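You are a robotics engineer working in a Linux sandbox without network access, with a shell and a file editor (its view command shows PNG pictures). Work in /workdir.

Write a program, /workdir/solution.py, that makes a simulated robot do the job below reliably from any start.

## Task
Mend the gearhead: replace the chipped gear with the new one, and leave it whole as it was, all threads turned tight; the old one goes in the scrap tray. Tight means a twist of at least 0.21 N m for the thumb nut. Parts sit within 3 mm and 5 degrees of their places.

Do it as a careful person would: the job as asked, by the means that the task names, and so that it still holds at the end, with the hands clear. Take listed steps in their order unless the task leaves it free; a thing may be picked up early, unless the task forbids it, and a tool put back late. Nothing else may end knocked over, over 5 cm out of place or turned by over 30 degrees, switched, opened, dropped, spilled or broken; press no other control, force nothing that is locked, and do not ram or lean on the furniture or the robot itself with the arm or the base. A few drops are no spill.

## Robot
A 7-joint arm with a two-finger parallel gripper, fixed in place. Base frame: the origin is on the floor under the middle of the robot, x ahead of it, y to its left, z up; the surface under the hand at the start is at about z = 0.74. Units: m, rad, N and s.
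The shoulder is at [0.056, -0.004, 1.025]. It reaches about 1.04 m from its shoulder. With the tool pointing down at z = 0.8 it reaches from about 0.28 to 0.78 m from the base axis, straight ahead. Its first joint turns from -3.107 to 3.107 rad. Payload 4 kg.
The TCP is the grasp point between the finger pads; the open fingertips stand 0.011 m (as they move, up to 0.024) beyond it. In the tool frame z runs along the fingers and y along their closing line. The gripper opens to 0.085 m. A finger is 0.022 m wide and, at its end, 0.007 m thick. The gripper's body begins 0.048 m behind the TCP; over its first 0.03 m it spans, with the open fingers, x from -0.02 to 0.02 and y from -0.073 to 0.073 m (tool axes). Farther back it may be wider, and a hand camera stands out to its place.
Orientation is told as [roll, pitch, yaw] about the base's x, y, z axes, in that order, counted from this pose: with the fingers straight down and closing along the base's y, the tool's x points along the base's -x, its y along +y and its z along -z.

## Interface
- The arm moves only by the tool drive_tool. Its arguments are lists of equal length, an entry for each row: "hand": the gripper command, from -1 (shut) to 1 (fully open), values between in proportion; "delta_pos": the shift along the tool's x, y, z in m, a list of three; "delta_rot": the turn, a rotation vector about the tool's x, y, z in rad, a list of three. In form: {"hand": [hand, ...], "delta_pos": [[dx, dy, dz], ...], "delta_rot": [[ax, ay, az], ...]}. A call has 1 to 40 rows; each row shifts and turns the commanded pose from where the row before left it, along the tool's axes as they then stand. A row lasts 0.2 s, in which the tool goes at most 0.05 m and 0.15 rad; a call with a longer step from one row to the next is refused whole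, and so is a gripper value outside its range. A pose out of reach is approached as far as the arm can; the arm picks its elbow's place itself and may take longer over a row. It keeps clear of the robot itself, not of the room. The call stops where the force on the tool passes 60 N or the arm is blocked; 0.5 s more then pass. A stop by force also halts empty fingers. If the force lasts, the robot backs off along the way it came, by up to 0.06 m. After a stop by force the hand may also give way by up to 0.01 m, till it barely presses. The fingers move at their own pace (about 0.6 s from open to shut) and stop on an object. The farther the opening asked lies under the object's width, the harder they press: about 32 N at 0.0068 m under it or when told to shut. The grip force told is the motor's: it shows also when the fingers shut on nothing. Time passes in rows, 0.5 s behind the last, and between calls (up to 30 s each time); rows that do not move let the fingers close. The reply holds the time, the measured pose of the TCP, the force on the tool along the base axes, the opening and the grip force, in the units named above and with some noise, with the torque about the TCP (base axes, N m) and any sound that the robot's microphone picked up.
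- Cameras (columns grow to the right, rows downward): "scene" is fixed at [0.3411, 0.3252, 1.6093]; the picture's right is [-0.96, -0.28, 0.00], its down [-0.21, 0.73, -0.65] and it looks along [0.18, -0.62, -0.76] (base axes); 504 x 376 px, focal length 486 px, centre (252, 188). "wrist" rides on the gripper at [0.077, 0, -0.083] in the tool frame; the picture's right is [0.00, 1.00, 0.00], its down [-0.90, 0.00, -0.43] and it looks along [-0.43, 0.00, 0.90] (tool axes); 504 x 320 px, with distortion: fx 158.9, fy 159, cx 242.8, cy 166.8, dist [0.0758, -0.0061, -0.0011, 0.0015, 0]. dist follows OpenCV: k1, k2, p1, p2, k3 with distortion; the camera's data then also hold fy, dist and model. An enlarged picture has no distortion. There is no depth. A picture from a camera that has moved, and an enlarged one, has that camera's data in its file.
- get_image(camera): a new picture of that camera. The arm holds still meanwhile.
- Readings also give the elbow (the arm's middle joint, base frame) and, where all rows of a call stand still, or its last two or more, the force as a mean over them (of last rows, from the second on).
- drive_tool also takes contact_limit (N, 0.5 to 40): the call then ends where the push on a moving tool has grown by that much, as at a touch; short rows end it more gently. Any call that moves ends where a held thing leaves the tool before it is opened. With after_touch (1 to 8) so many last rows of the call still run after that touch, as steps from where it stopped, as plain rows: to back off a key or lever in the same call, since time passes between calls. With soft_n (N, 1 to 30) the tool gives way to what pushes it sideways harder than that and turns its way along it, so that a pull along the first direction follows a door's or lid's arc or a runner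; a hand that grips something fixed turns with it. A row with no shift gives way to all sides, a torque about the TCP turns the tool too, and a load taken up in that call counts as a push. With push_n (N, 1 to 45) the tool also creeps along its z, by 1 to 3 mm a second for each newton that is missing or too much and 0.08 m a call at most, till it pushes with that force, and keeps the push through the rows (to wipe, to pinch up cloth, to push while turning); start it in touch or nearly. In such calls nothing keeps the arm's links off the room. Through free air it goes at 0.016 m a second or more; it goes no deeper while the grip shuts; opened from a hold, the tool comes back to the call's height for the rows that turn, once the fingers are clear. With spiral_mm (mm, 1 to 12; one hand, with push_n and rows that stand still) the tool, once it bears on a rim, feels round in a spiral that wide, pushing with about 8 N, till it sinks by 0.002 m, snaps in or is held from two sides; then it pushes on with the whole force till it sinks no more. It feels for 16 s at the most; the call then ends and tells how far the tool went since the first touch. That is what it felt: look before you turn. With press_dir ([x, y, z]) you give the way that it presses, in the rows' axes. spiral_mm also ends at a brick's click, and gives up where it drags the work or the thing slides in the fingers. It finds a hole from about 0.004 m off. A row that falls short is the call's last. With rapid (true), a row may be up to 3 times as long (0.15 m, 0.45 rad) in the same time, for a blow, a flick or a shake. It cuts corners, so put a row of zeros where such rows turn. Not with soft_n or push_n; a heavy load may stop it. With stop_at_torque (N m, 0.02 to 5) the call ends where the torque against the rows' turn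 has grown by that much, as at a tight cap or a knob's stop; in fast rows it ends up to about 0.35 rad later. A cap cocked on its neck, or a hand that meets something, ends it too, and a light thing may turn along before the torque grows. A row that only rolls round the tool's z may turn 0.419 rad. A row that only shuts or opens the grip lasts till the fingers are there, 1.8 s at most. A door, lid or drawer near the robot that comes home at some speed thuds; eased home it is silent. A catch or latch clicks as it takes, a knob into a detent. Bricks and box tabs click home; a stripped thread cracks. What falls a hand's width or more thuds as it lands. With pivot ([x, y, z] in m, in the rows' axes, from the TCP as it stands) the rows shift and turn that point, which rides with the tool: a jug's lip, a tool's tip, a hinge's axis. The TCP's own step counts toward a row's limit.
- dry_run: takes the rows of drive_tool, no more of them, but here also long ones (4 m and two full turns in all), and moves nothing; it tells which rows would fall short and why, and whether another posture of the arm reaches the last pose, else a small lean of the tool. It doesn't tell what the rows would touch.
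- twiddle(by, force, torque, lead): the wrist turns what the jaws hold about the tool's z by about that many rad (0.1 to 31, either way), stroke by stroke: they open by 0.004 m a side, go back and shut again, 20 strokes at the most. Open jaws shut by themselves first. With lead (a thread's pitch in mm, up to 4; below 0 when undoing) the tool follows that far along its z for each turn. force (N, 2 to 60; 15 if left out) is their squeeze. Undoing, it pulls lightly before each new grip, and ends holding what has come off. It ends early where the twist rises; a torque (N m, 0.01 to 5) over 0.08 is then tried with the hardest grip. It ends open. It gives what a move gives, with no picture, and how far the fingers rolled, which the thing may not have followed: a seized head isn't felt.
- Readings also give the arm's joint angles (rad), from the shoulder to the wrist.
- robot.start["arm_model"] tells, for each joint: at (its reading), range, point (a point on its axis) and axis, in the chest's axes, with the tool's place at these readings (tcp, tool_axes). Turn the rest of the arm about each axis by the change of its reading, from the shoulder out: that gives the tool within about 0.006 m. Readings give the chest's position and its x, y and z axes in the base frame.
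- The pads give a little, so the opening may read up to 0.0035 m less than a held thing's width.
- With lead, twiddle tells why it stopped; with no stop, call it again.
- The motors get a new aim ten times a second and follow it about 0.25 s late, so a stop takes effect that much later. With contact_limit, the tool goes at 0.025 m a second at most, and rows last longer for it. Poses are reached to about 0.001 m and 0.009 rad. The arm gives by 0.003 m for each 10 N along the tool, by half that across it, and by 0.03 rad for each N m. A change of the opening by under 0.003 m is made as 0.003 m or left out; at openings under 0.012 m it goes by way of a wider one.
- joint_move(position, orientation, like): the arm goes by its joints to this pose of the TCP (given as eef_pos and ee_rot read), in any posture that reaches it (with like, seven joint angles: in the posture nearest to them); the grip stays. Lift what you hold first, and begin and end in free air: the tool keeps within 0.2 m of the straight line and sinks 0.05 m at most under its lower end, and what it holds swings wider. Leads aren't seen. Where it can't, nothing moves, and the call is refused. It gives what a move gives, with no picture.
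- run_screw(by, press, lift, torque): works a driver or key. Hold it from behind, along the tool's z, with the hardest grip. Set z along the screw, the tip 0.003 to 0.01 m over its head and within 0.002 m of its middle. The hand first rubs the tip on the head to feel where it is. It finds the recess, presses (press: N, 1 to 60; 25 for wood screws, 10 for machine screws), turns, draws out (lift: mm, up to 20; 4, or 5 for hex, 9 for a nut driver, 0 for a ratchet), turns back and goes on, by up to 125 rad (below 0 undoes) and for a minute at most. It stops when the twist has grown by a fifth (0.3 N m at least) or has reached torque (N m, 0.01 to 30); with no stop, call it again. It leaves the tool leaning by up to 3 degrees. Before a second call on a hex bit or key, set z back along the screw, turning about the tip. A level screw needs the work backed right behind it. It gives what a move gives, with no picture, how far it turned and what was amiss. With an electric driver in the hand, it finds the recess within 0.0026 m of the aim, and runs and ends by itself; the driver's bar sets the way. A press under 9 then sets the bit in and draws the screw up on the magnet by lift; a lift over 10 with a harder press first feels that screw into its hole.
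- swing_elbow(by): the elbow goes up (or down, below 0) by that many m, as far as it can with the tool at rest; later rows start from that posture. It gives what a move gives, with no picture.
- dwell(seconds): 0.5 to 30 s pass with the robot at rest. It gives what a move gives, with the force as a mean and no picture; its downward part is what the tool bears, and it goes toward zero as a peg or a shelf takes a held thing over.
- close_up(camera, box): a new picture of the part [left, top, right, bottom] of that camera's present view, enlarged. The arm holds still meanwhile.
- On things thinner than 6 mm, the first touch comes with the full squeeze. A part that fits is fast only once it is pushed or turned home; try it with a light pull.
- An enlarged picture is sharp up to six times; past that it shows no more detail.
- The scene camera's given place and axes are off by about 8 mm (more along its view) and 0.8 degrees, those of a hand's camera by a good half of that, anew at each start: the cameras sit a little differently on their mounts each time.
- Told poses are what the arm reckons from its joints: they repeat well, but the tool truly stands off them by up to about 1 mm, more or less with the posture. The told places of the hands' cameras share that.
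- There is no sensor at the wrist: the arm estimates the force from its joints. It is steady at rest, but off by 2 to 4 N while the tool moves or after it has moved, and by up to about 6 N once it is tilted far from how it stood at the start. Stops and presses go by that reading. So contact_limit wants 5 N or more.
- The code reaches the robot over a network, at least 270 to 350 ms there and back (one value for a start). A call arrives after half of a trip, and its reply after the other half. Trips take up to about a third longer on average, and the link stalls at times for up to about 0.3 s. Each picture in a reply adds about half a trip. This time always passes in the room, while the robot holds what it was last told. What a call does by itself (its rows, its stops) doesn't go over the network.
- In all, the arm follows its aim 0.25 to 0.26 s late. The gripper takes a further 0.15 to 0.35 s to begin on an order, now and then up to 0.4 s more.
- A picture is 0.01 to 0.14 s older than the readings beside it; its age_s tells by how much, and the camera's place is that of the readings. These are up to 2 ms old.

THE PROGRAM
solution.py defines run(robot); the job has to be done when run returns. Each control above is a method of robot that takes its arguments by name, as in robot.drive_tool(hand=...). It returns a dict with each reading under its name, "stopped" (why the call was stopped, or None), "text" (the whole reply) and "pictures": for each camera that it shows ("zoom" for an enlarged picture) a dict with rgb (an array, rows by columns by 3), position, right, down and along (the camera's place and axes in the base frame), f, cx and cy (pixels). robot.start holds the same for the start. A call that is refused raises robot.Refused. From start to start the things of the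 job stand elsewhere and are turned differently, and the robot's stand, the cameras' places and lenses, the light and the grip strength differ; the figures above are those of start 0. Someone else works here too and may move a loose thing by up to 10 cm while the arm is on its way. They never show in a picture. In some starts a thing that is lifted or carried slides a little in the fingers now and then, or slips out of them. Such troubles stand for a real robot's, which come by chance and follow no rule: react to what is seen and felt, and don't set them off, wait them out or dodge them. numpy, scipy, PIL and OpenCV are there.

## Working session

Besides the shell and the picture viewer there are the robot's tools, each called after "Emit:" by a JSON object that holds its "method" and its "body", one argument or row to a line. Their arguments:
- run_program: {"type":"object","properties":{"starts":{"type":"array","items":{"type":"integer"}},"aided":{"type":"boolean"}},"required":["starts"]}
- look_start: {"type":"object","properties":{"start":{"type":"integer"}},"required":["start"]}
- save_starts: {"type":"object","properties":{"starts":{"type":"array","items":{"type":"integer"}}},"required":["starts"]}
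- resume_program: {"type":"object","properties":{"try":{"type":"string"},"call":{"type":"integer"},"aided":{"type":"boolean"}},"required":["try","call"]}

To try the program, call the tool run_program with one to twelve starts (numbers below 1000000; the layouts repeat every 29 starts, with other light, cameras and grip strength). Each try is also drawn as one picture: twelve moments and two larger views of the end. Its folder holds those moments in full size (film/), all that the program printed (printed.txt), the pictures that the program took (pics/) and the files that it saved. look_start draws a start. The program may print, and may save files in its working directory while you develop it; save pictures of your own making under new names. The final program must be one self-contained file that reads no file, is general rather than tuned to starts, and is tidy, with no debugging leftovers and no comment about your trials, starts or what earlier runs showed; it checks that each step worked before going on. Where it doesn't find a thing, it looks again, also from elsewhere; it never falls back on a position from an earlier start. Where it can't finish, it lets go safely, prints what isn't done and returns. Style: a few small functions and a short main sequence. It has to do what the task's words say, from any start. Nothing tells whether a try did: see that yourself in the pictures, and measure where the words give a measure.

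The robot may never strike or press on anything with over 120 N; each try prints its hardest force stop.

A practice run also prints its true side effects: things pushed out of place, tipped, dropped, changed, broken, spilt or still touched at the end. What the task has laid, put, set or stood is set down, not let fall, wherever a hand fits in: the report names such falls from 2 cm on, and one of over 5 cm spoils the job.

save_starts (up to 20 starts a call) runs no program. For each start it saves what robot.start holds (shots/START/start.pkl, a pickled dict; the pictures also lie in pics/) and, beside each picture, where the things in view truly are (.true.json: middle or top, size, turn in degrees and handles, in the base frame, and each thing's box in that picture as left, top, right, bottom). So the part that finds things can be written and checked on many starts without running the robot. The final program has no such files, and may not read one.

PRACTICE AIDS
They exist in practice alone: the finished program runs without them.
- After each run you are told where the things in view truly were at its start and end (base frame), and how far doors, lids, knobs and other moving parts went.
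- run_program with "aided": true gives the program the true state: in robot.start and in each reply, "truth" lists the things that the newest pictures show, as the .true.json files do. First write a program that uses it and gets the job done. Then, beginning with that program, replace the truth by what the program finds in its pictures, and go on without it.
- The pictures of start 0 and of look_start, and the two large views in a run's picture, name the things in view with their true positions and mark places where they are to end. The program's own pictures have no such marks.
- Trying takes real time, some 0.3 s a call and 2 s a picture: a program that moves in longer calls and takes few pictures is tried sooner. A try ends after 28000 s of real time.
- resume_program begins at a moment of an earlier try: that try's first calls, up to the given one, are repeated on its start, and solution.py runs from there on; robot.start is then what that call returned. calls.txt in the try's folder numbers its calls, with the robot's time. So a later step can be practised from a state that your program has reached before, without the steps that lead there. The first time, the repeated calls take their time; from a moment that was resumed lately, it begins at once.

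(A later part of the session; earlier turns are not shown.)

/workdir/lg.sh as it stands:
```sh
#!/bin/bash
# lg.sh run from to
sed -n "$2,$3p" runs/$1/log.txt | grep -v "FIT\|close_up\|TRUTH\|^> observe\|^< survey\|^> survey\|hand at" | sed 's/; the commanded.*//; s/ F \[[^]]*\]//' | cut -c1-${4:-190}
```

Emit:
{"method": "run_program", "body": {
  "starts": [116,117,118,119,120,121,122,123,126,128,129,130],
  "aided": true
}}

```text
start 116: the program ran to its end; ended at 1154 s after 500 calls; force stops 0; side effects: none; picture: runs/015_start116/film.png
truly, at the start (base frame, m): dressing wheel middle [0.53, -0.215, 0.778], turned -80.0 degrees; new gear middle [0.409, -0.471, 0.751], turned 71.0 degrees; gear cover middle [0.53, -0.18, 0.798], turned -90.0 degrees; guide plate middle [0.53, -0.18, 0.806], turned -90.0 degrees; thumb nut middle [0.53, -0.104, 0.819], turned -90.0 degrees; thumb nut middle [0.53, -0.256, 0.819], turned -90.0 degrees; scrap tray top [0.661, -0.479, 0.744], turned -66.0 degrees; leaflet middle [0.79, -0.102, 0.873], turned -105.0 degrees
truly, at the end (base frame, m): dressing wheel middle [0.53, -0.215, 0.778], turned -80.0 degrees; gear cover middle [0.53, -0.18, 0.798], turned -90.0 degrees; guide plate middle [0.53, -0.179, 0.806], turned -90.0 degrees; thumb nut middle [0.53, -0.104, 0.819], turned 9.0 degrees; thumb nut middle [0.53, -0.256, 0.819], turned 23.0 degrees; chipped gear middle [0.66, -0.476, 0.755], turned -43.0 degrees; scrap tray top [0.661, -0.479, 0.744], turned -66.0 degrees; leaflet middle [0.79, -0.102, 0.873], turned -105.0 degrees; scrap tray middle [0.661, -0.479, 0.757], turned -66.0 degrees
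The gearhead is mended.
t 1153.7 calls 500 cpu 66

start 117: the program ran to its end; ended at 1164 s after 504 calls; force stops 0; side effects: none; picture: runs/015_start117/film.png
truly, at the start (base frame, m): dressing wheel middle [0.258, -0.562, 0.778], turned -125.0 degrees; new gear middle [0.051, -0.537, 0.751], turned 35.0 degrees; gear cover middle [0.283, -0.537, 0.798], turned -135.0 degrees; guide plate middle [0.283, -0.537, 0.806], turned -135.0 degrees; thumb nut middle [0.337, -0.484, 0.819], turned -135.0 degrees; thumb nut middle [0.229, -0.591, 0.819], turned -135.0 degrees; scrap tray top [0.018, -0.758, 0.744], turned -109.0 degrees
truly, at the end (base frame, m): dressing wheel middle [0.258, -0.562, 0.778], turned -125.0 degrees; gear cover middle [0.283, -0.538, 0.798], turned -135.0 degrees; guide plate middle [0.283, -0.538, 0.806], turned -135.0 degrees; thumb nut middle [0.337, -0.484, 0.819], turned -25.0 degrees; thumb nut middle [0.229, -0.591, 0.819], turned -132.0 degrees; chipped gear middle [0.017, -0.756, 0.755], turned -86.0 degrees; scrap tray top [0.018, -0.758, 0.744], turned -109.0 degrees; leaflet middle [0.426, -0.778, 0.873], turned -131.0 degrees
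The gearhead is mended.
t 1164.1 calls 504 cpu 80

start 118: the program ran to its end; ended at 1139 s after 495 calls; force stops 0; side effects: none; picture: runs/015_start118/film.png
truly, at the start (base frame, m): dressing wheel middle [0.48, -0.115, 0.778], turned -80.0 degrees; new gear middle [0.488, -0.279, 0.751], turned -16.0 degrees; gear cover middle [0.48, -0.08, 0.798], turned -90.0 degrees; guide plate middle [0.48, -0.08, 0.806], turned -90.0 degrees; thumb nut middle [0.48, -0.004, 0.819], turned -90.0 degrees; thumb nut middle [0.48, -0.156, 0.819], turned -90.0 degrees; scrap tray top [0.331, -0.138, 0.744], turned -143.0 degrees; scrap tray middle [0.331, -0.138, 0.757], turned -143.0 degrees
truly, at the end (base frame, m): dressing wheel middle [0.48, -0.115, 0.778], turned -80.0 degrees; gear cover middle [0.48, -0.081, 0.798], turned -90.0 degrees; guide plate middle [0.48, -0.08, 0.806], turned -90.0 degrees; thumb nut middle [0.48, -0.004, 0.819], turned -18.0 degrees; thumb nut middle [0.48, -0.156, 0.819], turned -112.0 degrees; chipped gear middle [0.33, -0.139, 0.755], turned -98.0 degrees; scrap tray top [0.331, -0.138, 0.744], turned -143.0 degrees; scrap tray middle [0.331, -0.138, 0.757], turned -143.0 degrees; leaflet middle [0.765, -0.192, 0.873], turned -81.0 degrees
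The gearhead is mended.
t 1138.9 calls 495 cpu 66

start 119: the program ran to its end; ended at 1240 s after 499 calls; force stops 0; side effects: none; picture: runs/015_start119/film.png
truly, at the start (base frame, m): new gear middle [0.21, -0.471, 0.751], turned 118.0 degrees; gear cover middle [0.354, -0.537, 0.798], turned -135.0 degrees; guide plate middle [0.354, -0.537, 0.806], turned -135.0 degrees; thumb nut middle [0.407, -0.484, 0.819], turned -135.0 degrees; thumb nut middle [0.3, -0.591, 0.819], turned -135.0 degrees; scrap tray top [0.099, -0.677, 0.744], turned -93.0 degrees
truly, at the end (base frame, m): dressing wheel middle [0.329, -0.562, 0.778], turned -125.0 degrees; gear cover middle [0.354, -0.538, 0.798], turned -135.0 degrees; guide plate middle [0.353, -0.538, 0.806], turned -135.0 degrees; thumb nut middle [0.407, -0.484, 0.819], turned -21.0 degrees; thumb nut middle [0.3, -0.591, 0.819], turned -141.0 degrees; chipped gear middle [0.098, -0.676, 0.755], turned -138.0 degrees; scrap tray top [0.099, -0.677, 0.744], turned -93.0 degrees; leaflet middle [0.557, -0.686, 0.873], turned -148.0 degrees; scrap tray middle [0.099, -0.677, 0.757], turned -93.0 degrees
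The gear cover: the fingers met something on the way to it.
The gearhead is mended.
t 1239.6 calls 499 cpu 244

start 120: the program ran to its end; ended at 1311 s after 500 calls; force stops 0; side effects: none; picture: runs/015_start120/film.png
truly, at the start (base frame, m): dressing wheel middle [0.293, -0.456, 0.778], turned -125.0 degrees; new gear middle [0.203, -0.376, 0.751], turned -140.0 degrees; gear cover middle [0.318, -0.431, 0.798], turned -135.0 degrees; guide plate middle [0.318, -0.431, 0.806], turned -135.0 degrees; thumb nut middle [0.372, -0.378, 0.819], turned -135.0 degrees; thumb nut middle [0.264, -0.485, 0.819], turned -135.0 degrees; scrap tray top [0.143, -0.636, 0.744], turned 170.0 degrees; scrap tray middle [0.143, -0.636, 0.757], turned 170.0 degrees
truly, at the end (base frame, m): dressing wheel middle [0.293, -0.456, 0.778], turned -125.0 degrees; gear cover middle [0.318, -0.431, 0.798], turned -135.0 degrees; guide plate middle [0.318, -0.432, 0.806], turned -135.0 degrees; thumb nut middle [0.372, -0.378, 0.819], turned -174.0 degrees; thumb nut middle [0.264, -0.485, 0.819], turned -26.0 degrees; chipped gear middle [0.142, -0.635, 0.755], turned -145.0 degrees; scrap tray top [0.143, -0.636, 0.744], turned 170.0 degrees; leaflet middle [0.501, -0.611, 0.873], turned -126.0 degrees; scrap tray middle [0.143, -0.636, 0.757], turned 170.0 degrees
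The gear cover: it is not in the fingers as it should be.
The gearhead is mended.
t 1310.5 calls 500 cpu 268

start 121: the program ran to its end; ended at 1301 s after 535 calls; force stops 0; side effects: none; picture: runs/015_start121/film.png
truly, at the start (base frame, m): dressing wheel middle [0.329, -0.562, 0.778], turned -125.0 degrees; new gear middle [0.091, -0.669, 0.751], turned 35.0 degrees; gear cover middle [0.354, -0.537, 0.798], turned -135.0 degrees; guide plate middle [0.354, -0.537, 0.806], turned -135.0 degrees; thumb nut middle [0.407, -0.484, 0.819], turned -135.0 degrees; thumb nut middle [0.3, -0.591, 0.819], turned -135.0 degrees; scrap tray top [0.138, -0.817, 0.744], turned -112.0 degrees; leaflet middle [0.541, -0.712, 0.873], turned -142.0 degrees
truly, at the end (base frame, m): dressing wheel middle [0.329, -0.562, 0.778], turned -125.0 degrees; gear cover middle [0.354, -0.538, 0.798], turned -135.0 degrees; guide plate middle [0.353, -0.538, 0.806], turned -135.0 degrees; thumb nut middle [0.407, -0.484, 0.819], turned 20.0 degrees; thumb nut middle [0.3, -0.591, 0.819], turned -131.0 degrees; chipped gear middle [0.134, -0.81, 0.755], turned -90.0 degrees; scrap tray top [0.138, -0.817, 0.744], turned -112.0 degrees; leaflet middle [0.541, -0.712, 0.873], turned -142.0 degrees
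The left thumb nut: it slipped out of the fingers.
The gearhead is mended.
t 1300.4 calls 535 cpu 145

start 122: the program ran to its end; ended at 1067 s after 472 calls; force stops 0; side effects: none; picture: runs/015_start122/film.png
truly, at the start (base frame, m): new gear middle [0.408, -0.45, 0.751], turned 179.0 degrees; gear cover middle [0.53, -0.18, 0.798], turned -90.0 degrees; guide plate middle [0.53, -0.18, 0.806], turned -90.0 degrees; thumb nut middle [0.53, -0.104, 0.819], turned -90.0 degrees; thumb nut middle [0.53, -0.256, 0.819], turned -90.0 degrees; scrap tray top [0.574, -0.391, 0.744], turned 87.0 degrees
truly, at the end (base frame, m): dressing wheel middle [0.53, -0.215, 0.778], turned -80.0 degrees; gear cover middle [0.53, -0.18, 0.798], turned -90.0 degrees; guide plate middle [0.53, -0.181, 0.806], turned -90.0 degrees; thumb nut middle [0.53, -0.104, 0.819], turned 21.0 degrees; thumb nut middle [0.53, -0.256, 0.819], turned 24.0 degrees; chipped gear middle [0.573, -0.391, 0.755], turned -93.0 degrees; scrap tray top [0.574, -0.391, 0.744], turned 87.0 degrees; leaflet middle [0.775, -0.084, 0.873], turned -95.0 degrees; scrap tray middle [0.574, -0.391, 0.757], turned 87.0 degrees
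The gearhead is mended.
t 1067.3 calls 472 cpu 60

start 123: the program ran to its end; ended at 1149 s after 494 calls; force stops 0; side effects: none; picture: runs/015_start123/film.png
truly, at the start (base frame, m): dressing wheel middle [0.293, -0.527, 0.778], turned -125.0 degrees; new gear middle [0.192, -0.396, 0.751], turned 143.0 degrees; gear cover middle [0.318, -0.502, 0.798], turned -135.0 degrees; guide plate middle [0.318, -0.502, 0.806], turned -135.0 degrees; thumb nut middle [0.372, -0.448, 0.819], turned -135.0 degrees; thumb nut middle [0.264, -0.556, 0.819], turned -135.0 degrees; scrap tray top [0.131, -0.666, 0.744], turned 21.0 degrees
truly, at the end (base frame, m): dressing wheel middle [0.293, -0.527, 0.778], turned -125.0 degrees; gear cover middle [0.319, -0.502, 0.798], turned -135.0 degrees; guide plate middle [0.318, -0.502, 0.806], turned -135.0 degrees; thumb nut middle [0.372, -0.448, 0.819], turned -46.0 degrees; thumb nut middle [0.264, -0.556, 0.819], turned -26.0 degrees; chipped gear middle [0.131, -0.666, 0.755], turned -137.0 degrees; scrap tray top [0.131, -0.666, 0.744], turned 21.0 degrees; leaflet middle [0.475, -0.679, 0.873], turned -146.0 degrees; scrap tray middle [0.131, -0.666, 0.757], turned 21.0 degrees
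The gearhead is mended.
t 1149.2 calls 494 cpu 69

start 126: the program ran to its end; ended at 1167 s after 505 calls; force stops 0; side effects: none; picture: runs/015_start126/film.png
truly, at the start (base frame, m): dressing wheel middle [0.48, -0.165, 0.778], turned -80.0 degrees; new gear middle [0.322, -0.314, 0.751], turned 177.0 degrees; gear cover middle [0.48, -0.13, 0.798], turned -90.0 degrees; guide plate middle [0.48, -0.13, 0.806], turned -90.0 degrees; thumb nut middle [0.48, -0.054, 0.819], turned -90.0 degrees; thumb nut middle [0.48, -0.206, 0.819], turned -90.0 degrees; scrap tray top [0.374, -0.446, 0.744], turned -83.0 degrees; scrap tray middle [0.374, -0.446, 0.757], turned -83.0 degrees
truly, at the end (base frame, m): dressing wheel middle [0.48, -0.165, 0.778], turned -80.0 degrees; gear cover middle [0.481, -0.13, 0.798], turned -90.0 degrees; guide plate middle [0.48, -0.13, 0.806], turned -90.0 degrees; thumb nut middle [0.48, -0.054, 0.819], turned -120.0 degrees; thumb nut middle [0.48, -0.206, 0.819], turned 26.0 degrees; chipped gear middle [0.372, -0.447, 0.755], turned -84.0 degrees; scrap tray top [0.375, -0.446, 0.744], turned -83.0 degrees; leaflet middle [0.698, -0.048, 0.873], turned -70.0 degrees; scrap tray middle [0.375, -0.446, 0.757], turned -83.0 degrees
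The chipped gear: it slipped out of the fingers.
The gearhead is mended.
t 1167.0 calls 505 cpu 69

start 128: the program ran to its end; ended at 1160 s after 499 calls; force stops 0; side effects: none; picture: runs/015_start128/film.png
truly, at the start (base frame, m): new gear middle [0.239, -0.575, 0.751], turned -152.0 degrees; gear cover middle [0.354, -0.608, 0.798], turned -135.0 degrees; guide plate middle [0.354, -0.608, 0.806], turned -135.0 degrees; thumb nut middle [0.407, -0.554, 0.819], turned -135.0 degrees; thumb nut middle [0.3, -0.662, 0.819], turned -135.0 degrees; scrap tray top [0.21, -0.825, 0.744], turned 8.0 degrees
truly, at the end (base frame, m): dressing wheel middle [0.329, -0.633, 0.778], turned -125.0 degrees; gear cover middle [0.354, -0.609, 0.798], turned -135.0 degrees; guide plate middle [0.354, -0.609, 0.806], turned -135.0 degrees; thumb nut middle [0.407, -0.554, 0.819], turned -156.0 degrees; thumb nut middle [0.3, -0.662, 0.819], turned 14.0 degrees; chipped gear middle [0.208, -0.817, 0.755], turned -83.0 degrees; scrap tray top [0.21, -0.825, 0.744], turned 8.0 degrees; leaflet middle [0.58, -0.652, 0.873], turned -138.0 degrees; scrap tray middle [0.21, -0.825, 0.757], turned 8.0 degrees
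The gearhead is mended.
t 1159.8 calls 499 cpu 64

start 129: the program ran to its end; ended at 1334 s after 503 calls; force stops 0; side effects: none; picture: runs/015_start129/film.png
truly, at the start (base frame, m): dressing wheel middle [0.329, -0.491, 0.778], turned -125.0 degrees; new gear middle [0.016, -0.635, 0.751], turned 1.0 degrees; gear cover middle [0.354, -0.467, 0.798], turned -135.0 degrees; guide plate middle [0.354, -0.467, 0.806], turned -135.0 degrees; thumb nut middle [0.407, -0.413, 0.819], turned -135.0 degrees; thumb nut middle [0.3, -0.52, 0.819], turned -135.0 degrees; scrap tray top [0.178, -0.612, 0.744], turned 49.0 degrees; scrap tray middle [0.178, -0.612, 0.757], turned 49.0 degrees; leaflet middle [0.499, -0.622, 0.873], turned -136.0 degrees
truly, at the end (base frame, m): dressing wheel middle [0.329, -0.491, 0.778], turned -125.0 degrees; gear cover middle [0.354, -0.467, 0.798], turned -135.0 degrees; guide plate middle [0.353, -0.467, 0.806], turned -135.0 degrees; thumb nut middle [0.407, -0.413, 0.819], turned -48.0 degrees; thumb nut middle [0.3, -0.52, 0.819], turned -154.0 degrees; chipped gear middle [0.176, -0.612, 0.755], turned -131.0 degrees; scrap tray top [0.178, -0.612, 0.744], turned 49.0 degrees; leaflet middle [0.499, -0.622, 0.873], turned -136.0 degrees; scrap tray middle [0.178, -0.612, 0.757], turned 49.0 degrees
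The gear cover: it slipped out of the fingers.
The gearhead is mended.
t 1333.7 calls 503 cpu 356

start 130: the program ran to its end; ended at 1131 s after 496 calls; force stops 0; side effects: none; picture: runs/015_start130/film.png
truly, at the start (base frame, m): dressing wheel middle [0.258, -0.491, 0.778], turned -125.0 degrees; new gear middle [0.134, -0.606, 0.751], turned 70.0 degrees; gear cover middle [0.283, -0.467, 0.798], turned -135.0 degrees; guide plate middle [0.283, -0.467, 0.806], turned -135.0 degrees; thumb nut middle [0.337, -0.413, 0.819], turned -135.0 degrees; thumb nut middle [0.229, -0.52, 0.819], turned -135.0 degrees; scrap tray top [0.043, -0.731, 0.744], turned -168.0 degrees; scrap tray middle [0.043, -0.731, 0.757], turned -168.0 degrees
truly, at the end (base frame, m): dressing wheel middle [0.258, -0.491, 0.778], turned -125.0 degrees; gear cover middle [0.282, -0.467, 0.798], turned -135.0 degrees; guide plate middle [0.282, -0.468, 0.806], turned -135.0 degrees; thumb nut middle [0.337, -0.413, 0.819], turned 178.0 degrees; thumb nut middle [0.229, -0.52, 0.819], turned -15.0 degrees; chipped gear middle [0.043, -0.732, 0.755], turned -101.0 degrees; scrap tray top [0.043, -0.731, 0.744], turned -168.0 degrees; leaflet middle [0.438, -0.705, 0.873], turned -123.0 degrees
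The gearhead is mended.
t 1131.0 calls 496 cpu 78
```

```bash
cd /workdir; rm -rf tmp/src_v3; cp -r src tmp/src_v3; for s in 119 120; do n=$(grep -n "TROUBLE" runs/015_start$s/log.txt | head -1 | cut -d: -f1); echo == $s; sed -n "$((n-22)),$((n+24))p" runs/015_start$s/log.txt | grep -v TRUTH | sed 's/; the commanded.*//' | cut -c1-210; done
```

```text
== 119
  #302 drive 2 t 609.6 [0.3599, -0.5303, 0.8525] [0.0, -0.002, 0.789] F [-1.0, -0.7, -0.3] o 0.0848 g 0.1 j7 -1.278   
> observe spacer bush t 609.6 call 302
  #303 close_up [201, 149, 285, 202]
   FIT spacer bush 0.93 [0.3590 -0.5323 0.7859] yaw -134.9 tilt 1.5 | truth [ 0.358 -0.532] foot 0.784 yaw -135.0 tilt 0 err [ 1.  -0.3] cpu 0.2
   FIT spacer bush 0.90 [0.3598 -0.5315 0.7834] yaw -134.9 tilt 0.0 | truth [ 0.358 -0.532] foot 0.784 yaw -135.0 tilt 0 err [1.8 0.5] cpu 0.2
< observe [0.3598 -0.5315 0.7834] yaw -134.9 tilt 0.0| truth [ 0.358 -0.532] foot 0.784 yaw -135.0 tilt 0 err [1.8 0.5]
> fit_part gear cover t 609.6 call 303
> locate gear cover t 609.6 call 303
> easiest gear cover t 609.6 call 303
< easiest [ 0.4812 -0.2836  0.7658] lean 0.00 open 0.082 cost 0.0
  #305 drive 8 t 613.5 [0.4815, -0.2838, 0.8685] [-0.002, 0.002, 0.789] F [-0.8, -1.5, -0.4] o 0.0848 g 0.0 j7 -1.747   
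> observe gear cover t 613.5 call 305
  #306 close_up [115, 62, 373, 226]
   FIT gear cover 0.93 [0.4813 -0.2839 0.7394] yaw -134.9 tilt 0.6 | truth [ 0.481 -0.284] foot 0.74 yaw -135.0 tilt 0 err [0.3 0.1] cpu 0.5
   FIT gear cover 0.69 [0.4814 -0.2838 0.7389] yaw 45.1 tilt 0.4 | truth [ 0.481 -0.284] foot 0.74 yaw -135.0 tilt 0 err [0.4 0.2] cpu 0.5
   FIT gear cover 0.90 [0.4815 -0.2838 0.7394] yaw -134.9 tilt 0.0 | truth [ 0.481 -0.284] foot 0.74 yaw -135.0 tilt 0 err [0.5 0.2] cpu 0.2
< observe [0.4815 -0.2838 0.7394] yaw -134.9 tilt 0.0| truth [ 0.481 -0.284] foot 0.74 yaw -135.0 tilt 0 err [0.5 0.2]
> pick gear cover t 613.5 call 306
> easiest gear cover t 613.5 call 306
< easiest [ 0.4815 -0.2838  0.7658] lean 0.00 open 0.082 cost 0.0
  #308 drive 3 t 616.9 [0.4823, -0.2838, 0.8093] [0.002, -0.002, 0.78] F [-0.6, -1.1, 1.0] o 0.0848 g 0.0 j7 -1.74   
  #309 drive 12 t 620.1 [0.4823, -0.284, 0.7789] [0.014, -0.002, 0.789] F [-0.7, -0.7, 3.5] o 0.0824 g 2.1 j7 -1.723 {'contact_limit': 9} stopped in row 12: the force on the tool changed by as much as was asked
< pick TROUBLE the fingers met something on the way to it
> let_go t 620.1 call 309
  #310 drive 1 t 621.6 [0.4824, -0.2839, 0.7782] [0.007, 0.002, 0.791] F [-0.4, -0.9, 1.7] o 0.0852 g 0.4 j7 -1.728   
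> survey t 621.6 call 310
  #311 drive 4 t 623.3 [0.4821, -0.2834, 0.8077] [0.003, 0.003, 0.79] F [-0.5, -1.2, -1.2] o 0.0852 g 0.1 j7 -1.726   
  #312 drive 18 t 628.0 [0.3802, -0.4214, 1.0586] [-0.002, 0.007, 2.356] F [-0.2, -1.0, -0.4] o 0.0852 g 0.0 j7 0.012   
  #313 close_up [0, 0, 504, 320]
   hand at [-0.0999 -0.0636  0.3192]
< survey 35250
> locate gear cover t 628.0 call 313
  #314 drive 14 t 632.1 [0.4813, -0.2836, 0.867] [-0.007, -0.002, 0.78] F [-0.3, -1.2, 1.5] o 0.0852 g 0.1 j7 -1.768   
> observe gear cover t 632.1 call 314
  #315 close_up [97, 45, 390, 231]
   FIT gear cover 0.10 [0.4822 -0.2882 0.7369] yaw -128.6 tilt 1.7 | truth [ 0.467 -0.207] foot 0.74 yaw -128.0 tilt 0 err [ 15.2 -81.2] tumbled cpu 12.2
   FIT gear cover 0.11 [0.4824 -0.2884 0.7394] yaw -128.4 tilt 0.0 | truth [ 0.467 -0.207] foot 0.74 yaw -128.0 tilt 0 err [ 15.4 -81.4] cpu 0.2
< observe None
  #316 drive 6 t 647.1 [0.4808, -0.2826, 1.0585] [-0.007, 0.003, 0.784] F [-0.3, -1.1, -1.1] o 0.0852 g 0.0 j7 -1.768   
> guesses gear cover t 647.1 call 316
== 120
> locate gear cover t 603.0 call 303
> easiest gear cover t 603.0 call 303
< easiest [ 0.4796 -0.2524  0.7657] lean 0.00 open 0.082 cost 0.0
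  #305 drive 7 t 606.6 [0.4794, -0.2521, 0.8686] [0.0, 0.002, 0.787] F [-1.5, -1.2, -0.2] o 0.0848 g 0.1 j7 -1.784   
> observe gear cover t 606.6 call 305
  #306 close_up [117, 58, 372, 220]
   FIT gear cover 0.76 [0.4796 -0.2524 0.7392] yaw -134.9 tilt 0.8 | truth [ 0.478 -0.252] foot 0.74 yaw -135.0 tilt 0 err [ 1.6 -0.4] cpu 0.4
   FIT gear cover 0.60 [0.4796 -0.2522 0.7381] yaw 45.0 tilt 0.7 | truth [ 0.478 -0.252] foot 0.74 yaw -135.0 tilt 0 err [ 1.6 -0.2] cpu 0.3
   FIT gear cover 0.75 [0.4798 -0.2524 0.7393] yaw -135.0 tilt 0.0 | truth [ 0.478 -0.252] foot 0.74 yaw -135.0 tilt 0 err [ 1.8 -0.4] cpu 0.1
< observe [0.4798 -0.2524 0.7393] yaw -135.0 tilt 0.0| truth [ 0.478 -0.252] foot 0.74 yaw -135.0 tilt 0 err [ 1.8 -0.4]
> pick gear cover t 606.6 call 306
> easiest gear cover t 606.6 call 306
< easiest [ 0.4798 -0.2524  0.7657] lean 0.00 open 0.082 cost 0.0
  #308 drive 3 t 609.7 [0.4797, -0.2526, 0.8093] [0.0, -0.002, 0.785] F [0.6, -0.3, 1.8] o 0.0821 g 0.0 j7 -1.768   
  #309 drive 12 t 612.9 [0.4799, -0.2523, 0.7665] [0.0, -0.002, 0.787] F [-0.9, -1.6, 1.3] o 0.0821 g 0.1 j7 -1.777 {'contact_limit': 9}  
  #310 drive 1 t 614.9 [0.4804, -0.2527, 0.7682] [-0.007, 0.0, 0.78] F [0.0, -3.7, 3.0] o 0.0619 g 36.9 j7 -1.782   
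> observe gear cover t 614.9 call 310
  #311 close_up [22, 13, 472, 299]
   FIT gear cover 0.24 [0.4924 -0.2425 0.7380] yaw -134.9 tilt 3.3 | truth [ 0.519 -0.215] foot 0.74 yaw -136.0 tilt 0 err [-26.6 -27.5] cpu 0.3
   FIT gear cover 0.27 [0.4814 -0.2531 0.7390] yaw 44.4 tilt 0.9 | truth [ 0.519 -0.215] foot 0.74 yaw -136.0 tilt 0 err [-37.6 -38.1] cpu 0.3
   FIT gear cover 0.26 [0.4808 -0.2532 0.7393] yaw 44.3 tilt 0.0 | truth [ 0.519 -0.215] foot 0.74 yaw -136.0 tilt 0 err [-38.2 -38.2] cpu 0.1
< observe None
< pick TROUBLE it is not in the fingers as it should be
> let_go t 614.9 call 311
  #312 drive 1 t 618.0 [0.4801, -0.2524, 0.7682] [-0.005, -0.002, 0.782] F [0.0, -2.7, -0.2] o 0.0749 g 0.1 j7 -1.782   
> survey t 618.0 call 312
  #313 drive 5 t 619.9 [0.4799, -0.2522, 0.8135] [-0.005, -0.002, 0.782] F [0.7, -1.7, 0.2] o 0.0749 g 0.1 j7 -1.778   
  #314 drive 18 t 624.3 [0.3476, -0.3181, 1.0603] [-0.005, 0.004, 2.355] F [-1.2, -0.7, 0.7] o 0.0749 g 0.1 j7 -0.044   
  #315 close_up [0, 0, 504, 320]
   hand at [-0.1001 -0.0605  0.321 ]
< survey 36253
> locate gear cover t 624.3 call 315
  #316 drive 13 t 628.3 [0.4796, -0.2528, 0.8674] [0.005, 0.0, 0.787] F [-0.1, -1.5, 1.2] o 0.0851 g 0.1 j7 -1.819   
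> observe gear cover t 628.3 call 316
  #317 close_up [100, 43, 389, 227]
   FIT gear cover 0.41 [0.4992 -0.2402 0.7423] yaw 44.3 tilt 9.2 | truth [ 0.518 -0.215] foot 0.74 yaw -136.0 tilt 0 err [-18.8 -25.2] tumbled cpu 17.1
< observe None
  #318 drive 6 t 648.0 [0.4796, -0.2525, 1.0606] [-0.004, -0.002, 0.782] F [-1.0, -1.2, -0.1] o 0.0851 g 0.1 j7 -1.82   
> guesses gear cover t 648.0 call 318
  #319 close_up [84, 0, 406, 205]
```

```bash
cd /workdir && grep -H "LETGO" runs/01[0145]_*/log.txt | cut -c1-150; for s in 121 126 129; do n=$(grep -n "LETGO" runs/015_start$s/log.txt | head -1 | cut -d: -f1); echo == $s; ./lg.sh 015_start$s $((n-8)) $((n+42)) 170; done
```

```text
runs/011_start58/log.txt:LETGO chipped gear slipped True local [-0.008   0.0013  0.0595]
runs/011_start58/log.txt:LETGO guide plate slipped True local [ 0.0024 -0.0015  0.0918]
runs/011_start59/log.txt:LETGO right thumb nut slipped True local [ 0.0748 -0.0928  0.0627]
runs/011_start61/log.txt:LETGO left thumb nut slipped True local [-0.0746 -0.1025  0.0441]
runs/011_start61/log.txt:LETGO guide plate slipped True local [-0.224   0.0668  0.0353]
runs/011_start64/log.txt:LETGO guide plate slipped True local [-0.2059  0.0891  0.1471]
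runs/011_start67/log.txt:LETGO gear cover slipped True local [-0.      0.0002  0.0949]
runs/014_start126/log.txt:LETGO guide plate slipped True local [0.1576 0.0781 0.161 ]
runs/015_start121/log.txt:LETGO left thumb nut slipped True local [-0.0963 -0.0914  0.0575]
runs/015_start126/log.txt:LETGO chipped gear slipped True local [ 0.0824 -0.0917  0.0473]
runs/015_start129/log.txt:LETGO gear cover slipped True local [-0.001  -0.0513  0.0916]
== 121
> carry t 234.5 call 107
> easiest t 234.5 call 107
< easiest [ 0.3765 -0.3682  0.7667] lean 0.00 open 0.050 cost 0.0
  #109 drive 1 t 236.1 [0.4094, -0.4835, 0.8624] [0.003, 0.0, -1.438] o 0.0304 g 36.1 j7 2.155 {'contact_limit': 20}  
  #110 drive 38 t 240.0 [0.3574, -0.4051, 0.8242] [-0.005, 0.0, -2.803] o 0.0 g 29.7 j7 0.799  stopped in row 16: the held thing left the tool
< carry TROUBLE it slipped out of the fingers
< put TROUBLE it slipped out of the fingers
< set_down TROUBLE it slipped out of the fingers
LETGO left thumb nut slipped True local [-0.0963 -0.0914  0.0575]
> let_go t 240.0 call 110
  #111 drive 1 t 241.7 [0.3574, -0.405, 0.8244] [-0.005, 0.0, -2.805] o 0.0423 g 0.0 j7 0.798   
  #112 drive 13 t 245.2 [0.3831, -0.4244, 1.0603] [0.0, 0.002, 2.353] o 0.0423 g 0.0 j7 -0.04   
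> locate left thumb nut t 245.2 call 113
  #114 drive 14 t 249.5 [0.3587, -0.4053, 0.8341] [-0.002, 0.002, 0.78] o 0.0851 g 0.1 j7 -1.464   
< observe None
  #116 drive 6 t 253.9 [0.3581, -0.4053, 1.0601] [-0.002, 0.002, 0.784] o 0.0851 g 0.0 j7 -1.436   
> guesses left thumb nut t 253.9 call 116
< guesses ['[0.3788 -0.4206 0.7573] yaw 98.5 tilt 18.0', '[0.3966 -0.4226 0.7442] yaw -113.6 tilt 36.0', '[0.3852 -0.4239 0.7761] yaw -31.4 tilt 144.0', '[0.3884 -0.4050 
< observe [0.3853 -0.4167 0.7598] yaw 46.4 tilt 154.7| truth [ 0.388 -0.418] foot 0.739 yaw -52.0 tilt 154 err [-2.7  1.3]
< observe None
< observe [0.3855 -0.4166 0.7585] yaw 38.1 tilt 154.0| truth [ 0.388 -0.418] foot 0.739 yaw -52.0 tilt 154 err [-2.5  1.4]
< observe [0.3852 -0.4166 0.7600] yaw 43.0 tilt 154.5| truth [ 0.388 -0.418] foot 0.739 yaw -52.0 tilt 154 err [-2.8  1.4]
< observe [0.3857 -0.4165 0.7583] yaw 45.4 tilt 155.4| truth [ 0.388 -0.418] foot 0.739 yaw -52.0 tilt 154 err [-2.3  1.5]
== 126
> put t 541.2 call 249
> carry t 541.2 call 249
> easiest t 541.2 call 249
< easiest [ 0.3743 -0.4466  0.7808] lean 0.00 open 0.041 cost 0.0
  #251 drive 5 t 545.9 [0.4798, -0.1233, 0.847] [0.002, -0.002, 1.571] o 0.0211 g 38.0 j7 -1.154 {'contact_limit': 20}  
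  #252 drive 24 t 549.0 [0.3884, -0.2128, 0.8241] [-0.003, 0.002, 1.6] o 0.0 g 21.1 j7 -0.84  stopped in row 12: the held thing left the tool
< carry TROUBLE it slipped out of the fingers
< put TROUBLE it slipped out of the fingers
LETGO chipped gear slipped True local [ 0.0824 -0.0917  0.0473]
> let_go t 549.0 call 252
  #253 drive 1 t 550.6 [0.3885, -0.213, 0.8241] [-0.003, 0.006, 1.598] o 0.0328 g 0.1 j7 -0.843   
  #254 drive 16 t 554.7 [0.4193, -0.0301, 1.0606] [0.0, -0.002, -3.138] o 0.0328 g 0.0 j7 0.056   
> locate chipped gear t 554.7 call 255
  #256 drive 16 t 559.7 [0.3871, -0.2139, 0.8234] [0.002, -0.002, 1.566] o 0.085 g 0.0 j7 -0.869   
< observe [0.3855 -0.1845 0.7394] yaw -155.7 tilt 0.0| truth [ 0.385 -0.184] foot 0.74 yaw -88.0 tilt 0 err [ 0.5 -0.5]
> locate scrap tray t 559.7 call 257
  #258 drive 7 t 566.3 [0.373, -0.4469, 0.8528] [0.002, -0.002, 1.567] o 0.085 g 0.1 j7 -0.51   
< observe [0.3733 -0.4466 0.7394] yaw -83.3 tilt 0.0| truth [ 0.374 -0.446] foot 0 yaw -83.0 tilt None err [-0.7 -0.6]
> locate chipped gear t 566.3 call 259
> easiest chipped gear t 566.3 call 259
< easiest [ 0.3855 -0.1845  0.7771] lean 0.00 open 0.041 cost 0.0
  #261 drive 7 t 571.0 [0.3854, -0.184, 0.8235] [-0.002, 0.002, 1.473] o 0.085 g 0.0 j7 -0.998   
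< observe [0.3854 -0.1844 0.7394] yaw -155.8 tilt 0.0| truth [ 0.385 -0.184] foot 0.74 yaw -88.0 tilt 0 err [ 0.4 -0.4]
> pick chipped gear t 571.0 call 262
> easiest chipped gear t 571.0 call 262
< easiest [ 0.3854 -0.1844  0.7771] lean 0.00 open 0.041 cost 0.0
  #264 drive 1 t 574.8 [0.3855, -0.1842, 0.8194] [-0.002, 0.001, 1.473] o 0.041 g 0.0 j7 -0.993   
== 129
> carry t 450.6 call 203
> easiest t 450.6 call 203
< easiest [ 0.5125 -0.266   0.7661] lean 0.00 open 0.082 cost 0.0
  #205 drive 7 t 456.2 [0.3541, -0.4675, 0.8604] [0.002, 0.0, 0.786] o 0.0619 g 35.3 j7 -1.429 {'contact_limit': 20}  
  #206 drive 23 t 458.0 [0.3174, -0.4299, 0.8577] [-0.005, 0.0, 0.784] o 0.0115 g 0.1 j7 -1.428  stopped in row 4: the held thing left the tool
< carry TROUBLE it slipped out of the fingers
< put TROUBLE it slipped out of the fingers
< set_down TROUBLE it slipped out of the fingers
LETGO gear cover slipped True local [-0.001  -0.0513  0.0916]
> let_go t 458.0 call 206
  #207 drive 1 t 459.7 [0.3172, -0.4301, 0.8581] [-0.005, 0.0, 0.784] o 0.0743 g 0.0 j7 -1.428   
  #208 drive 13 t 463.1 [0.3828, -0.354, 1.0608] [0.003, 0.003, 2.354] o 0.0743 g 0.1 j7 -0.169   
> locate gear cover t 463.1 call 209
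  #210 drive 13 t 467.6 [0.3188, -0.4291, 0.8688] [-0.003, 0.0, 0.784] o 0.0853 g 0.1 j7 -1.421   
< observe None
  #212 drive 6 t 497.7 [0.3189, -0.4294, 1.0603] [-0.002, 0.0, 0.784] o 0.0853 g 0.0 j7 -1.395   
> guesses gear cover t 497.7 call 212
< guesses ['[0.3390 -0.4097 0.7931] yaw 171.9 tilt 25.8', '[0.3626 -0.4731 0.8421] yaw 28.6 tilt 122.0']
< observe [0.3427 -0.4049 0.7784] yaw 172.0 tilt 27.3| truth [ 0.33  -0.402] foot 0.74 yaw 172.0 tilt 28 err [12.7 -2.9]
< observe None
  #216 drive 4 t 590.9 [0.336, -0.4037, 0.9264] [0.0, 0.0, 0.785] o 0.0853 g 0.1 j7 -1.478   
< observe [0.3427 -0.4042 0.7804] yaw 171.9 tilt 27.6| truth [ 0.33  -0.402] foot 0.74 yaw 172.0 tilt 28 err [12.7 -2.2]
> pick gear cover t 590.9 call 217
> easiest gear cover t 590.9 call 217
< easiest [ 0.3306 -0.4022  0.8038] lean 0.48 open 0.082 cost 0.0
  #219 drive 9 t 623.5 [0.3208, -0.4006, 0.8869] [-0.012, -0.476, -0.146] o 0.0823 g 0.1 j7 -1.618   
  #220 drive 22 t 628.7 [0.3307, -0.4012, 0.8036] [-0.011, -0.476, -0.143] o 0.0823 g 0.0 j7 -1.47 {'contact_limit': 9}  
```

```bash
cd /workdir && n=$(grep -n "LETGO" runs/015_start121/log.txt | head -1 | cut -d: -f1); ./lg.sh 015_start121 $((n+42)) $((n+190)) 170 | grep -v "easiest t\|^> "; grep -n "FIT.*tumbled" runs/015_start1{21,29}/log.txt | cut -c14-170 | head -30
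```

```text
< observe [0.3857 -0.4165 0.7583] yaw 45.4 tilt 155.4| truth [ 0.388 -0.418] foot 0.739 yaw -52.0 tilt 154 err [-2.3  1.5]
  #123 drive 7 t 304.1 [0.3883, -0.4202, 0.8422] [0.0, 0.002, 0.784] o 0.0851 g 0.1 j7 -1.494   
< observe [0.3856 -0.4160 0.7611] yaw 46.2 tilt 153.8| truth [ 0.388 -0.418] foot 0.739 yaw -52.0 tilt 154 err [-2.4  2. ]
< easiest [ 0.3887 -0.4195  0.7686] lean 0.00 open 0.045 cost 14.1
  #126 drive 12 t 313.6 [0.3888, -0.4198, 0.8193] [0.0, 0.002, 2.299] o 0.0451 g 0.0 j7 -0.244   
  #127 drive 14 t 317.4 [0.3888, -0.4201, 0.7686] [0.0, 0.002, 2.297] o 0.0451 g 0.0 j7 -0.283 {'contact_limit': 9}  
  #128 drive 1 t 318.9 [0.3888, -0.4199, 0.7687] [0.0, 0.002, 2.297] o 0.029 g 36.8 j7 -0.283   
< observe [0.3848 -0.4153 0.7603] yaw 50.7 tilt 153.5| truth [ 0.387 -0.418] foot 0.74 yaw -51.0 tilt 154 err [-2.2  2.7]
< pinch in hand [0.0061 -0.0001 -0.0084] yaw -80.9 tilt 153.6 at [0.3848 -0.4153 0.7603] yaw 50.7 tilt 153.5 | truth [ 0.387 -0.418] foot 0.74 yaw -51.0 tilt 154 err [-2.
< easiest [ 0.3116 -0.3688  0.7651] lean 1.00 open 0.049 cost 0.0
  #131 drive 5 t 327.9 [0.3887, -0.4196, 0.8169] [0.0, 0.002, 2.297] o 0.029 g 37.4 j7 -0.25 {'contact_limit': 20}  
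  #132 drive 15 t 331.8 [0.3118, -0.3689, 0.798] [-0.016, 0.998, 0.745] o 0.029 g 37.0 j7 -2.433   
< carry [0.3090 -0.3715 0.7554] yaw -45.1 tilt 96.3
  #133 drive 21 t 336.5 [0.3121, -0.3697, 0.7679] [-0.012, 0.997, 0.75] o 0.029 g 36.6 j7 -2.471 {'contact_limit': 7} stopped in row 19: the force on the tool changed by 
< lower True over 0.0027
  #134 drive 1 t 338.0 [0.3121, -0.3697, 0.768] [-0.012, 0.997, 0.749] o 0.0493 g 0.0 j7 -2.471   
  #135 drive 3 t 339.5 [0.3307, -0.3513, 0.7844] [-0.014, 0.995, 0.751] o 0.0493 g 0.0 j7 -2.45   
< put True
  #136 drive 4 t 341.1 [0.3297, -0.3523, 0.82] [-0.014, 0.995, 0.751] o 0.0851 g 0.0 j7 -2.405   
  #137 drive 8 t 343.6 [0.302, -0.3804, 0.832] [0.0, 0.003, 0.78] o 0.0851 g 0.0 j7 -1.426   
< observe [0.3090 -0.3683 0.7541] yaw -46.7 tilt 90.6| truth [ 0.302 -0.373] foot 0.736 yaw 133.0 tilt 90 err [7.  4.7]
< easiest [ 0.295  -0.3815  0.7683] lean 0.55 open 0.046 cost 0.9
  #140 drive 5 t 351.0 [0.2872, -0.3885, 0.8213] [-0.003, -0.548, 0.758] o 0.0451 g 0.1 j7 -0.929   
  #141 drive 15 t 354.9 [0.2952, -0.3813, 0.7677] [-0.002, -0.548, 0.758] o 0.0451 g 0.0 j7 -0.908 {'contact_limit': 9}  
  #142 drive 1 t 357.1 [0.2951, -0.3816, 0.7681] [-0.003, -0.546, 0.758] o 0.0304 g 36.5 j7 -0.908   
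< observe [0.3096 -0.3700 0.7550] yaw -47.0 tilt 89.8| truth [ 0.303 -0.374] foot 0.736 yaw 133.0 tilt 90 err [6.6 4. ]
< pinch in hand [0.0090 -0.0015 -0.0208] yaw -90.2 tilt 58.5 at [0.3096 -0.3700 0.7550] yaw -47.0 tilt 89.8 | truth [ 0.303 -0.374] foot 0.736 yaw 133.0 tilt 90 err [6.6 
< easiest [ 0.3096 -0.3687  0.7581] lean 1.00 open 0.050 cost 0.0
  #145 drive 4 t 366.3 [0.295, -0.3811, 0.8002] [-0.003, -0.546, 0.758] o 0.0304 g 37.3 j7 -0.925 {'contact_limit': 20}  
  #146 drive 12 t 369.6 [0.3097, -0.369, 0.7953] [0.023, 1.002, 0.796] o 0.0304 g 37.6 j7 -2.323   
< carry [0.3016 -0.3786 0.7393] yaw -45.1 tilt 1.2
  #147 drive 23 t 374.4 [0.3091, -0.3688, 0.7621] [0.018, 1.002, 0.791] o 0.0304 g 36.8 j7 -2.356 {'contact_limit': 7} stopped in row 19: the force on the tool changed by
< lower True over 0.0040
  #148 drive 1 t 376.0 [0.3091, -0.3687, 0.7621] [0.018, 1.002, 0.791] o 0.0504 g 0.1 j7 -2.356   
  #149 drive 4 t 377.7 [0.3277, -0.351, 0.7781] [0.016, 1.002, 0.791] o 0.0504 g 0.2 j7 -2.34   
< put True
  #150 drive 5 t 379.6 [0.3269, -0.351, 0.8201] [0.017, 1.0, 0.791] o 0.0851 g 0.0 j7 -2.29   
  #151 drive 8 t 382.1 [0.3016, -0.3781, 0.8199] [-0.002, 0.002, 0.785] o 0.0851 g 0.0 j7 -1.344   
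< observe [0.3008 -0.3779 0.7391] yaw -9.2 tilt 0.0| truth [ 0.3   -0.378] foot 0.74 yaw 60.0 tilt 0 err [0.8 0.1]
< easiest [ 0.3005 -0.5915  0.8367] lean 0.00 open 0.050 cost 0.0
  #154 drive 6 t 389.7 [0.3007, -0.5916, 0.8859] [0.002, -0.004, 0.782] o 0.0851 g 0.1 j7 -1.159   
< observe [0.3008 -0.5915 0.8101] yaw -135.1 tilt 0.0| truth [ 0.3   -0.591] foot 0.811 yaw -135.0 tilt 0 err [ 0.8 -0.5]
< easiest [ 0.3008 -0.5915  0.8367] lean 0.00 open 0.050 cost 0.0
  #157 drive 1 t 392.2 [0.3008, -0.5911, 0.8857] [0.0, -0.002, 0.782] o 0.0851 g 0.0 j7 -1.159   
< observe [0.3009 -0.5915 0.8101] yaw -135.1 tilt 0.0| truth [ 0.3   -0.591] foot 0.811 yaw -135.0 tilt 0 err [ 0.9 -0.5]
  #159 drive 8 t 395.6 [0.3012, -0.591, 0.8687] [-0.002, -0.003, -0.159] o 0.0504 g 0.0 j7 -2.0   
  #160 drive 7 t 397.9 [0.3009, -0.5913, 0.8363] [-0.002, -0.002, -0.157] o 0.0504 g 0.0 j7 -2.002 {'contact_limit': 9}  
  #161 drive 1 t 399.5 [0.301, -0.5911, 0.8368] [-0.003, -0.003, -0.157] o 0.0304 g 36.7 j7 -2.002   
  #162 drive 15 t 404.1 [0.2991, -0.592, 0.8378] [0.0, -0.007, -2.239] o 0.0304 g 37.1 j7 1.606   
  #163 drive 1 t 405.6 [0.3012, -0.5915, 0.8368] [0.0, -0.005, -2.238] o 0.0423 g 0.0 j7 1.604   
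  #164 drive 13 t 409.6 [0.3016, -0.591, 0.8373] [-0.002, 0.0, 0.339] o 0.0423 g 0.0 j7 -1.201   
  #165 drive 1 t 410.6 [0.3013, -0.5912, 0.8379] [-0.002, 0.0, 0.34] o 0.0423 g 0.0 j7 -1.201   
  #166 drive 1 t 412.1 [0.3011, -0.5902, 0.8378] [-0.002, 0.0, 0.34] o 0.0304 g 36.2 j7 -1.201   
  #167 drive 15 t 416.4 [0.2996, -0.5924, 0.8386] [-0.002, 0.0, -1.747] o 0.0304 g 37.3 j7 2.154   
  #168 drive 1 t 417.9 [0.3012, -0.591, 0.8374] [-0.002, 0.0, -1.747] o 0.0423 g 0.1 j7 2.149   
  #169 drive 15 t 422.5 [0.3011, -0.5914, 0.8372] [-0.005, -0.003, 0.288] o 0.0423 g 0.0 j7 -1.187   
  #170 drive 1 t 423.5 [0.3015, -0.5914, 0.8385] [-0.004, -0.003, 0.29] o 0.0423 g 0.0 j7 -1.187   
  #171 drive 1 t 425.2 [0.3011, -0.5906, 0.8388] [-0.002, 0.002, 0.283] o 0.0297 g 36.7 j7 -1.197   
  #172 drive 15 t 429.7 [0.2995, -0.5925, 0.8396] [0.0, -0.005, -1.803] o 0.029 g 36.6 j7 2.126   
  #173 drive 1 t 431.0 [0.301, -0.5908, 0.8385] [0.0, -0.003, -1.803] o 0.0423 g 0.1 j7 2.121   
  #174 drive 15 t 435.4 [0.3008, -0.5913, 0.8385] [-0.004, -0.002, 0.262] o 0.0423 g 0.1 j7 -1.293   
  #175 drive 1 t 436.5 [0.3013, -0.5913, 0.8391] [-0.003, -0.002, 0.257] o 0.0423 g 0.1 j7 -1.3   
  #176 drive 1 t 438.1 [0.301, -0.5908, 0.8396] [0.0, -0.002, 0.256] o 0.0301 g 36.7 j7 -1.302   
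  #177 drive 15 t 442.6 [0.2995, -0.5923, 0.8403] [-0.003, 0.002, -1.834] o 0.0301 g 36.7 j7 2.086   
  #178 drive 1 t 444.2 [0.301, -0.5914, 0.8389] [-0.003, 0.0, -1.829] o 0.042 g 0.1 j7 2.086   
  #179 drive 14 t 448.6 [0.3019, -0.5918, 0.8396] [-0.004, 0.003, 0.267] o 0.042 g 0.0 j7 -1.248   
  #180 drive 1 t 449.7 [0.301, -0.5914, 0.8398] [-0.002, 0.002, 0.269] o 0.042 g 0.1 j7 -1.244   
  #181 drive 1 t 451.2 [0.3009, -0.5906, 0.8399] [0.002, 0.002, 0.262] o 0.0304 g 36.9 j7 -1.253   
  #182 drive 15 t 455.5 [0.2994, -0.5921, 0.8404] [-0.003, -0.002, -1.822] o 0.0304 g 36.8 j7 2.079   
  #183 drive 1 t 456.9 [0.3012, -0.5915, 0.8399] [-0.004, -0.002, -1.821] o 0.0423 g 0.0 j7 2.077   
  #184 drive 14 t 461.3 [0.3006, -0.5912, 0.8406] [-0.004, 0.0, 0.281] o 0.0423 g 0.0 j7 -1.215   
  #185 drive 1 t 462.4 [0.3005, -0.5914, 0.8414] [-0.002, 0.0, 0.286] o 0.0423 g 0.0 j7 -1.211   
  #186 drive 1 t 464.3 [0.3005, -0.5909, 0.8415] [0.0, 0.0, 0.281] o 0.0297 g 37.1 j7 -1.218   
  #187 drive 15 t 468.8 [0.2995, -0.5921, 0.8423] [-0.002, -0.002, -1.806] o 0.029 g 36.7 j7 2.129   
  #188 drive 1 t 470.2 [0.3008, -0.5916, 0.8413] [-0.002, -0.001, -1.803] o 0.0423 g 0.1 j7 2.133   
  #189 drive 15 t 474.7 [0.3011, -0.5916, 0.8415] [0.0, -0.003, 0.244] o 0.0423 g 0.2 j7 -1.311   
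  #190 drive 1 t 475.8 [0.3007, -0.5918, 0.8414] [0.002, -0.003, 0.25] o 0.0423 g 0.0 j7 -1.309   
  #191 drive 1 t 477.4 [0.3004, -0.5909, 0.8414] [0.005, -0.003, 0.248] o 0.0301 g 36.8 j7 -1.309   
  #192 drive 15 t 481.9 [0.2998, -0.5915, 0.8418] [-0.005, -0.002, -1.839] o 0.0301 g 37.0 j7 2.089   
  #193 drive 7 t 483.9 [0.2998, -0.5915, 0.8418] [-0.005, -0.002, -1.841] o 0.0301 g 36.8 j7 2.089 {'contact_limit': 7} stopped in row 6: the force on the tool changed by
  #194 drive 1 t 484.9 [0.2998, -0.5915, 0.8418] [-0.005, -0.003, -1.841] o 0.0301 g 37.4 j7 2.089   
< comes_off False
  #195 drive 1 t 486.4 [0.3009, -0.5913, 0.8422] [-0.004, -0.004, -1.833] o 0.0416 g 0.1 j7 2.096   
  #196 drive 14 t 490.8 [0.3011, -0.591, 0.8425] [0.0, -0.002, 0.249] o 0.0416 g 0.0 j7 -1.302   
  #197 drive 1 t 491.8 [0.3018, -0.5919, 0.8432] [0.0, -0.002, 0.255] o 0.0416 g 0.0 j7 -1.302   
  #198 drive 1 t 493.8 [0.3016, -0.5906, 0.843] [0.005, -0.002, 0.253] o 0.0304 g 36.5 j7 -1.304   
  #199 drive 15 t 498.2 [0.2993, -0.5927, 0.8436] [-0.002, -0.005, -1.833] o 0.0304 g 36.9 j7 2.056   
  #200 drive 7 t 500.2 [0.2993, -0.5927, 0.8436] [-0.003, -0.005, -1.833] o 0.0304 g 36.9 j7 2.058 {'contact_limit': 7} stopped in row 6: the force on the tool changed by
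  #201 drive 1 t 501.3 [0.2993, -0.5928, 0.8436] [-0.002, 0.002, -1.835] o 0.0304 g 36.7 j7 2.063   
< comes_off False
t121/log.txt:282:   FIT thumb nut 0.46 [0.3845 -0.4148 0.7587] yaw -51.3 tilt 160.1 | truth [ 0.388 -0.418] foot 0.739 yaw -52.0 tilt 154 err [-3.5  3.2] tum
t121/log.txt:290:   FIT thumb nut 0.86 [0.3853 -0.4167 0.7598] yaw 46.4 tilt 154.7 | truth [ 0.388 -0.418] foot 0.739 yaw -52.0 tilt 154 err [-2.7  1.3] tumb
t121/log.txt:294:   FIT thumb nut 0.66 [0.3860 -0.4179 0.7602] yaw 48.4 tilt 162.8 | truth [ 0.388 -0.418] foot 0.739 yaw -52.0 tilt 154 err [-2.   0.1] tumb
t121/log.txt:298:   FIT thumb nut 0.86 [0.3855 -0.4166 0.7585] yaw 38.1 tilt 154.0 | truth [ 0.388 -0.418] foot 0.739 yaw -52.0 tilt 154 err [-2.5  1.4] tumb
t121/log.txt:302:   FIT thumb nut 0.87 [0.3852 -0.4166 0.7600] yaw 43.0 tilt 154.5 | truth [ 0.388 -0.418] foot 0.739 yaw -52.0 tilt 154 err [-2.8  1.4] tumb
t121/log.txt:306:   FIT thumb nut 0.85 [0.3857 -0.4165 0.7583] yaw 45.4 tilt 155.4 | truth [ 0.388 -0.418] foot 0.739 yaw -52.0 tilt 154 err [-2.3  1.5] tumb
t121/log.txt:311:   FIT thumb nut 0.93 [0.3856 -0.4160 0.7611] yaw 46.2 tilt 153.8 | truth [ 0.388 -0.418] foot 0.739 yaw -52.0 tilt 154 err [-2.4  2. ] tumb
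t121/log.txt:321:   FIT thumb nut 0.99 [0.3848 -0.4153 0.7603] yaw 50.7 tilt 153.5 | truth [ 0.387 -0.418] foot 0.74 yaw -51.0 tilt 154 err [-2.2  2.7] tumbl
t121/log.txt:344:   FIT thumb nut 0.98 [0.3090 -0.3683 0.7541] yaw -46.7 tilt 90.6 | truth [ 0.302 -0.373] foot 0.736 yaw 133.0 tilt 90 err [7.  4.7] tumbled
t121/log.txt:354:   FIT thumb nut 1.00 [0.3096 -0.3700 0.7550] yaw -47.0 tilt 89.8 | truth [ 0.303 -0.374] foot 0.736 yaw 133.0 tilt 90 err [6.6 4. ] tumbled
t121/log.txt:377:   FIT thumb nut 1.00 [0.3002 -0.3783 0.7394] yaw -9.2 tilt 2.4 | truth [ 0.3   -0.378] foot 0.74 yaw 60.0 tilt 0 err [ 0.2 -0.3] tumbled cp
t129/log.txt:449:   FIT gear cover 0.15 [0.3152 -0.4295 0.7447] yaw 44.7 tilt 7.8 | truth [ 0.33  -0.402] foot 0.74 yaw 172.0 tilt 28 err [-14.8 -27.5] tumbl
t129/log.txt:457:   FIT gear cover 0.88 [0.3427 -0.4049 0.7784] yaw 172.0 tilt 27.3 | truth [ 0.33  -0.402] foot 0.74 yaw 172.0 tilt 28 err [12.7 -2.9] tumbl
t129/log.txt:461:   FIT gear cover 0.43 [0.3439 -0.4670 0.8314] yaw 46.1 tilt 155.7 | truth [ 0.33  -0.402] foot 0.74 yaw 172.0 tilt 28 err [ 13.9 -65. ] tum
t129/log.txt:466:   FIT gear cover 0.87 [0.3427 -0.4042 0.7804] yaw 171.9 tilt 27.6 | truth [ 0.33  -0.402] foot 0.74 yaw 172.0 tilt 28 err [12.7 -2.2] tumbl
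```

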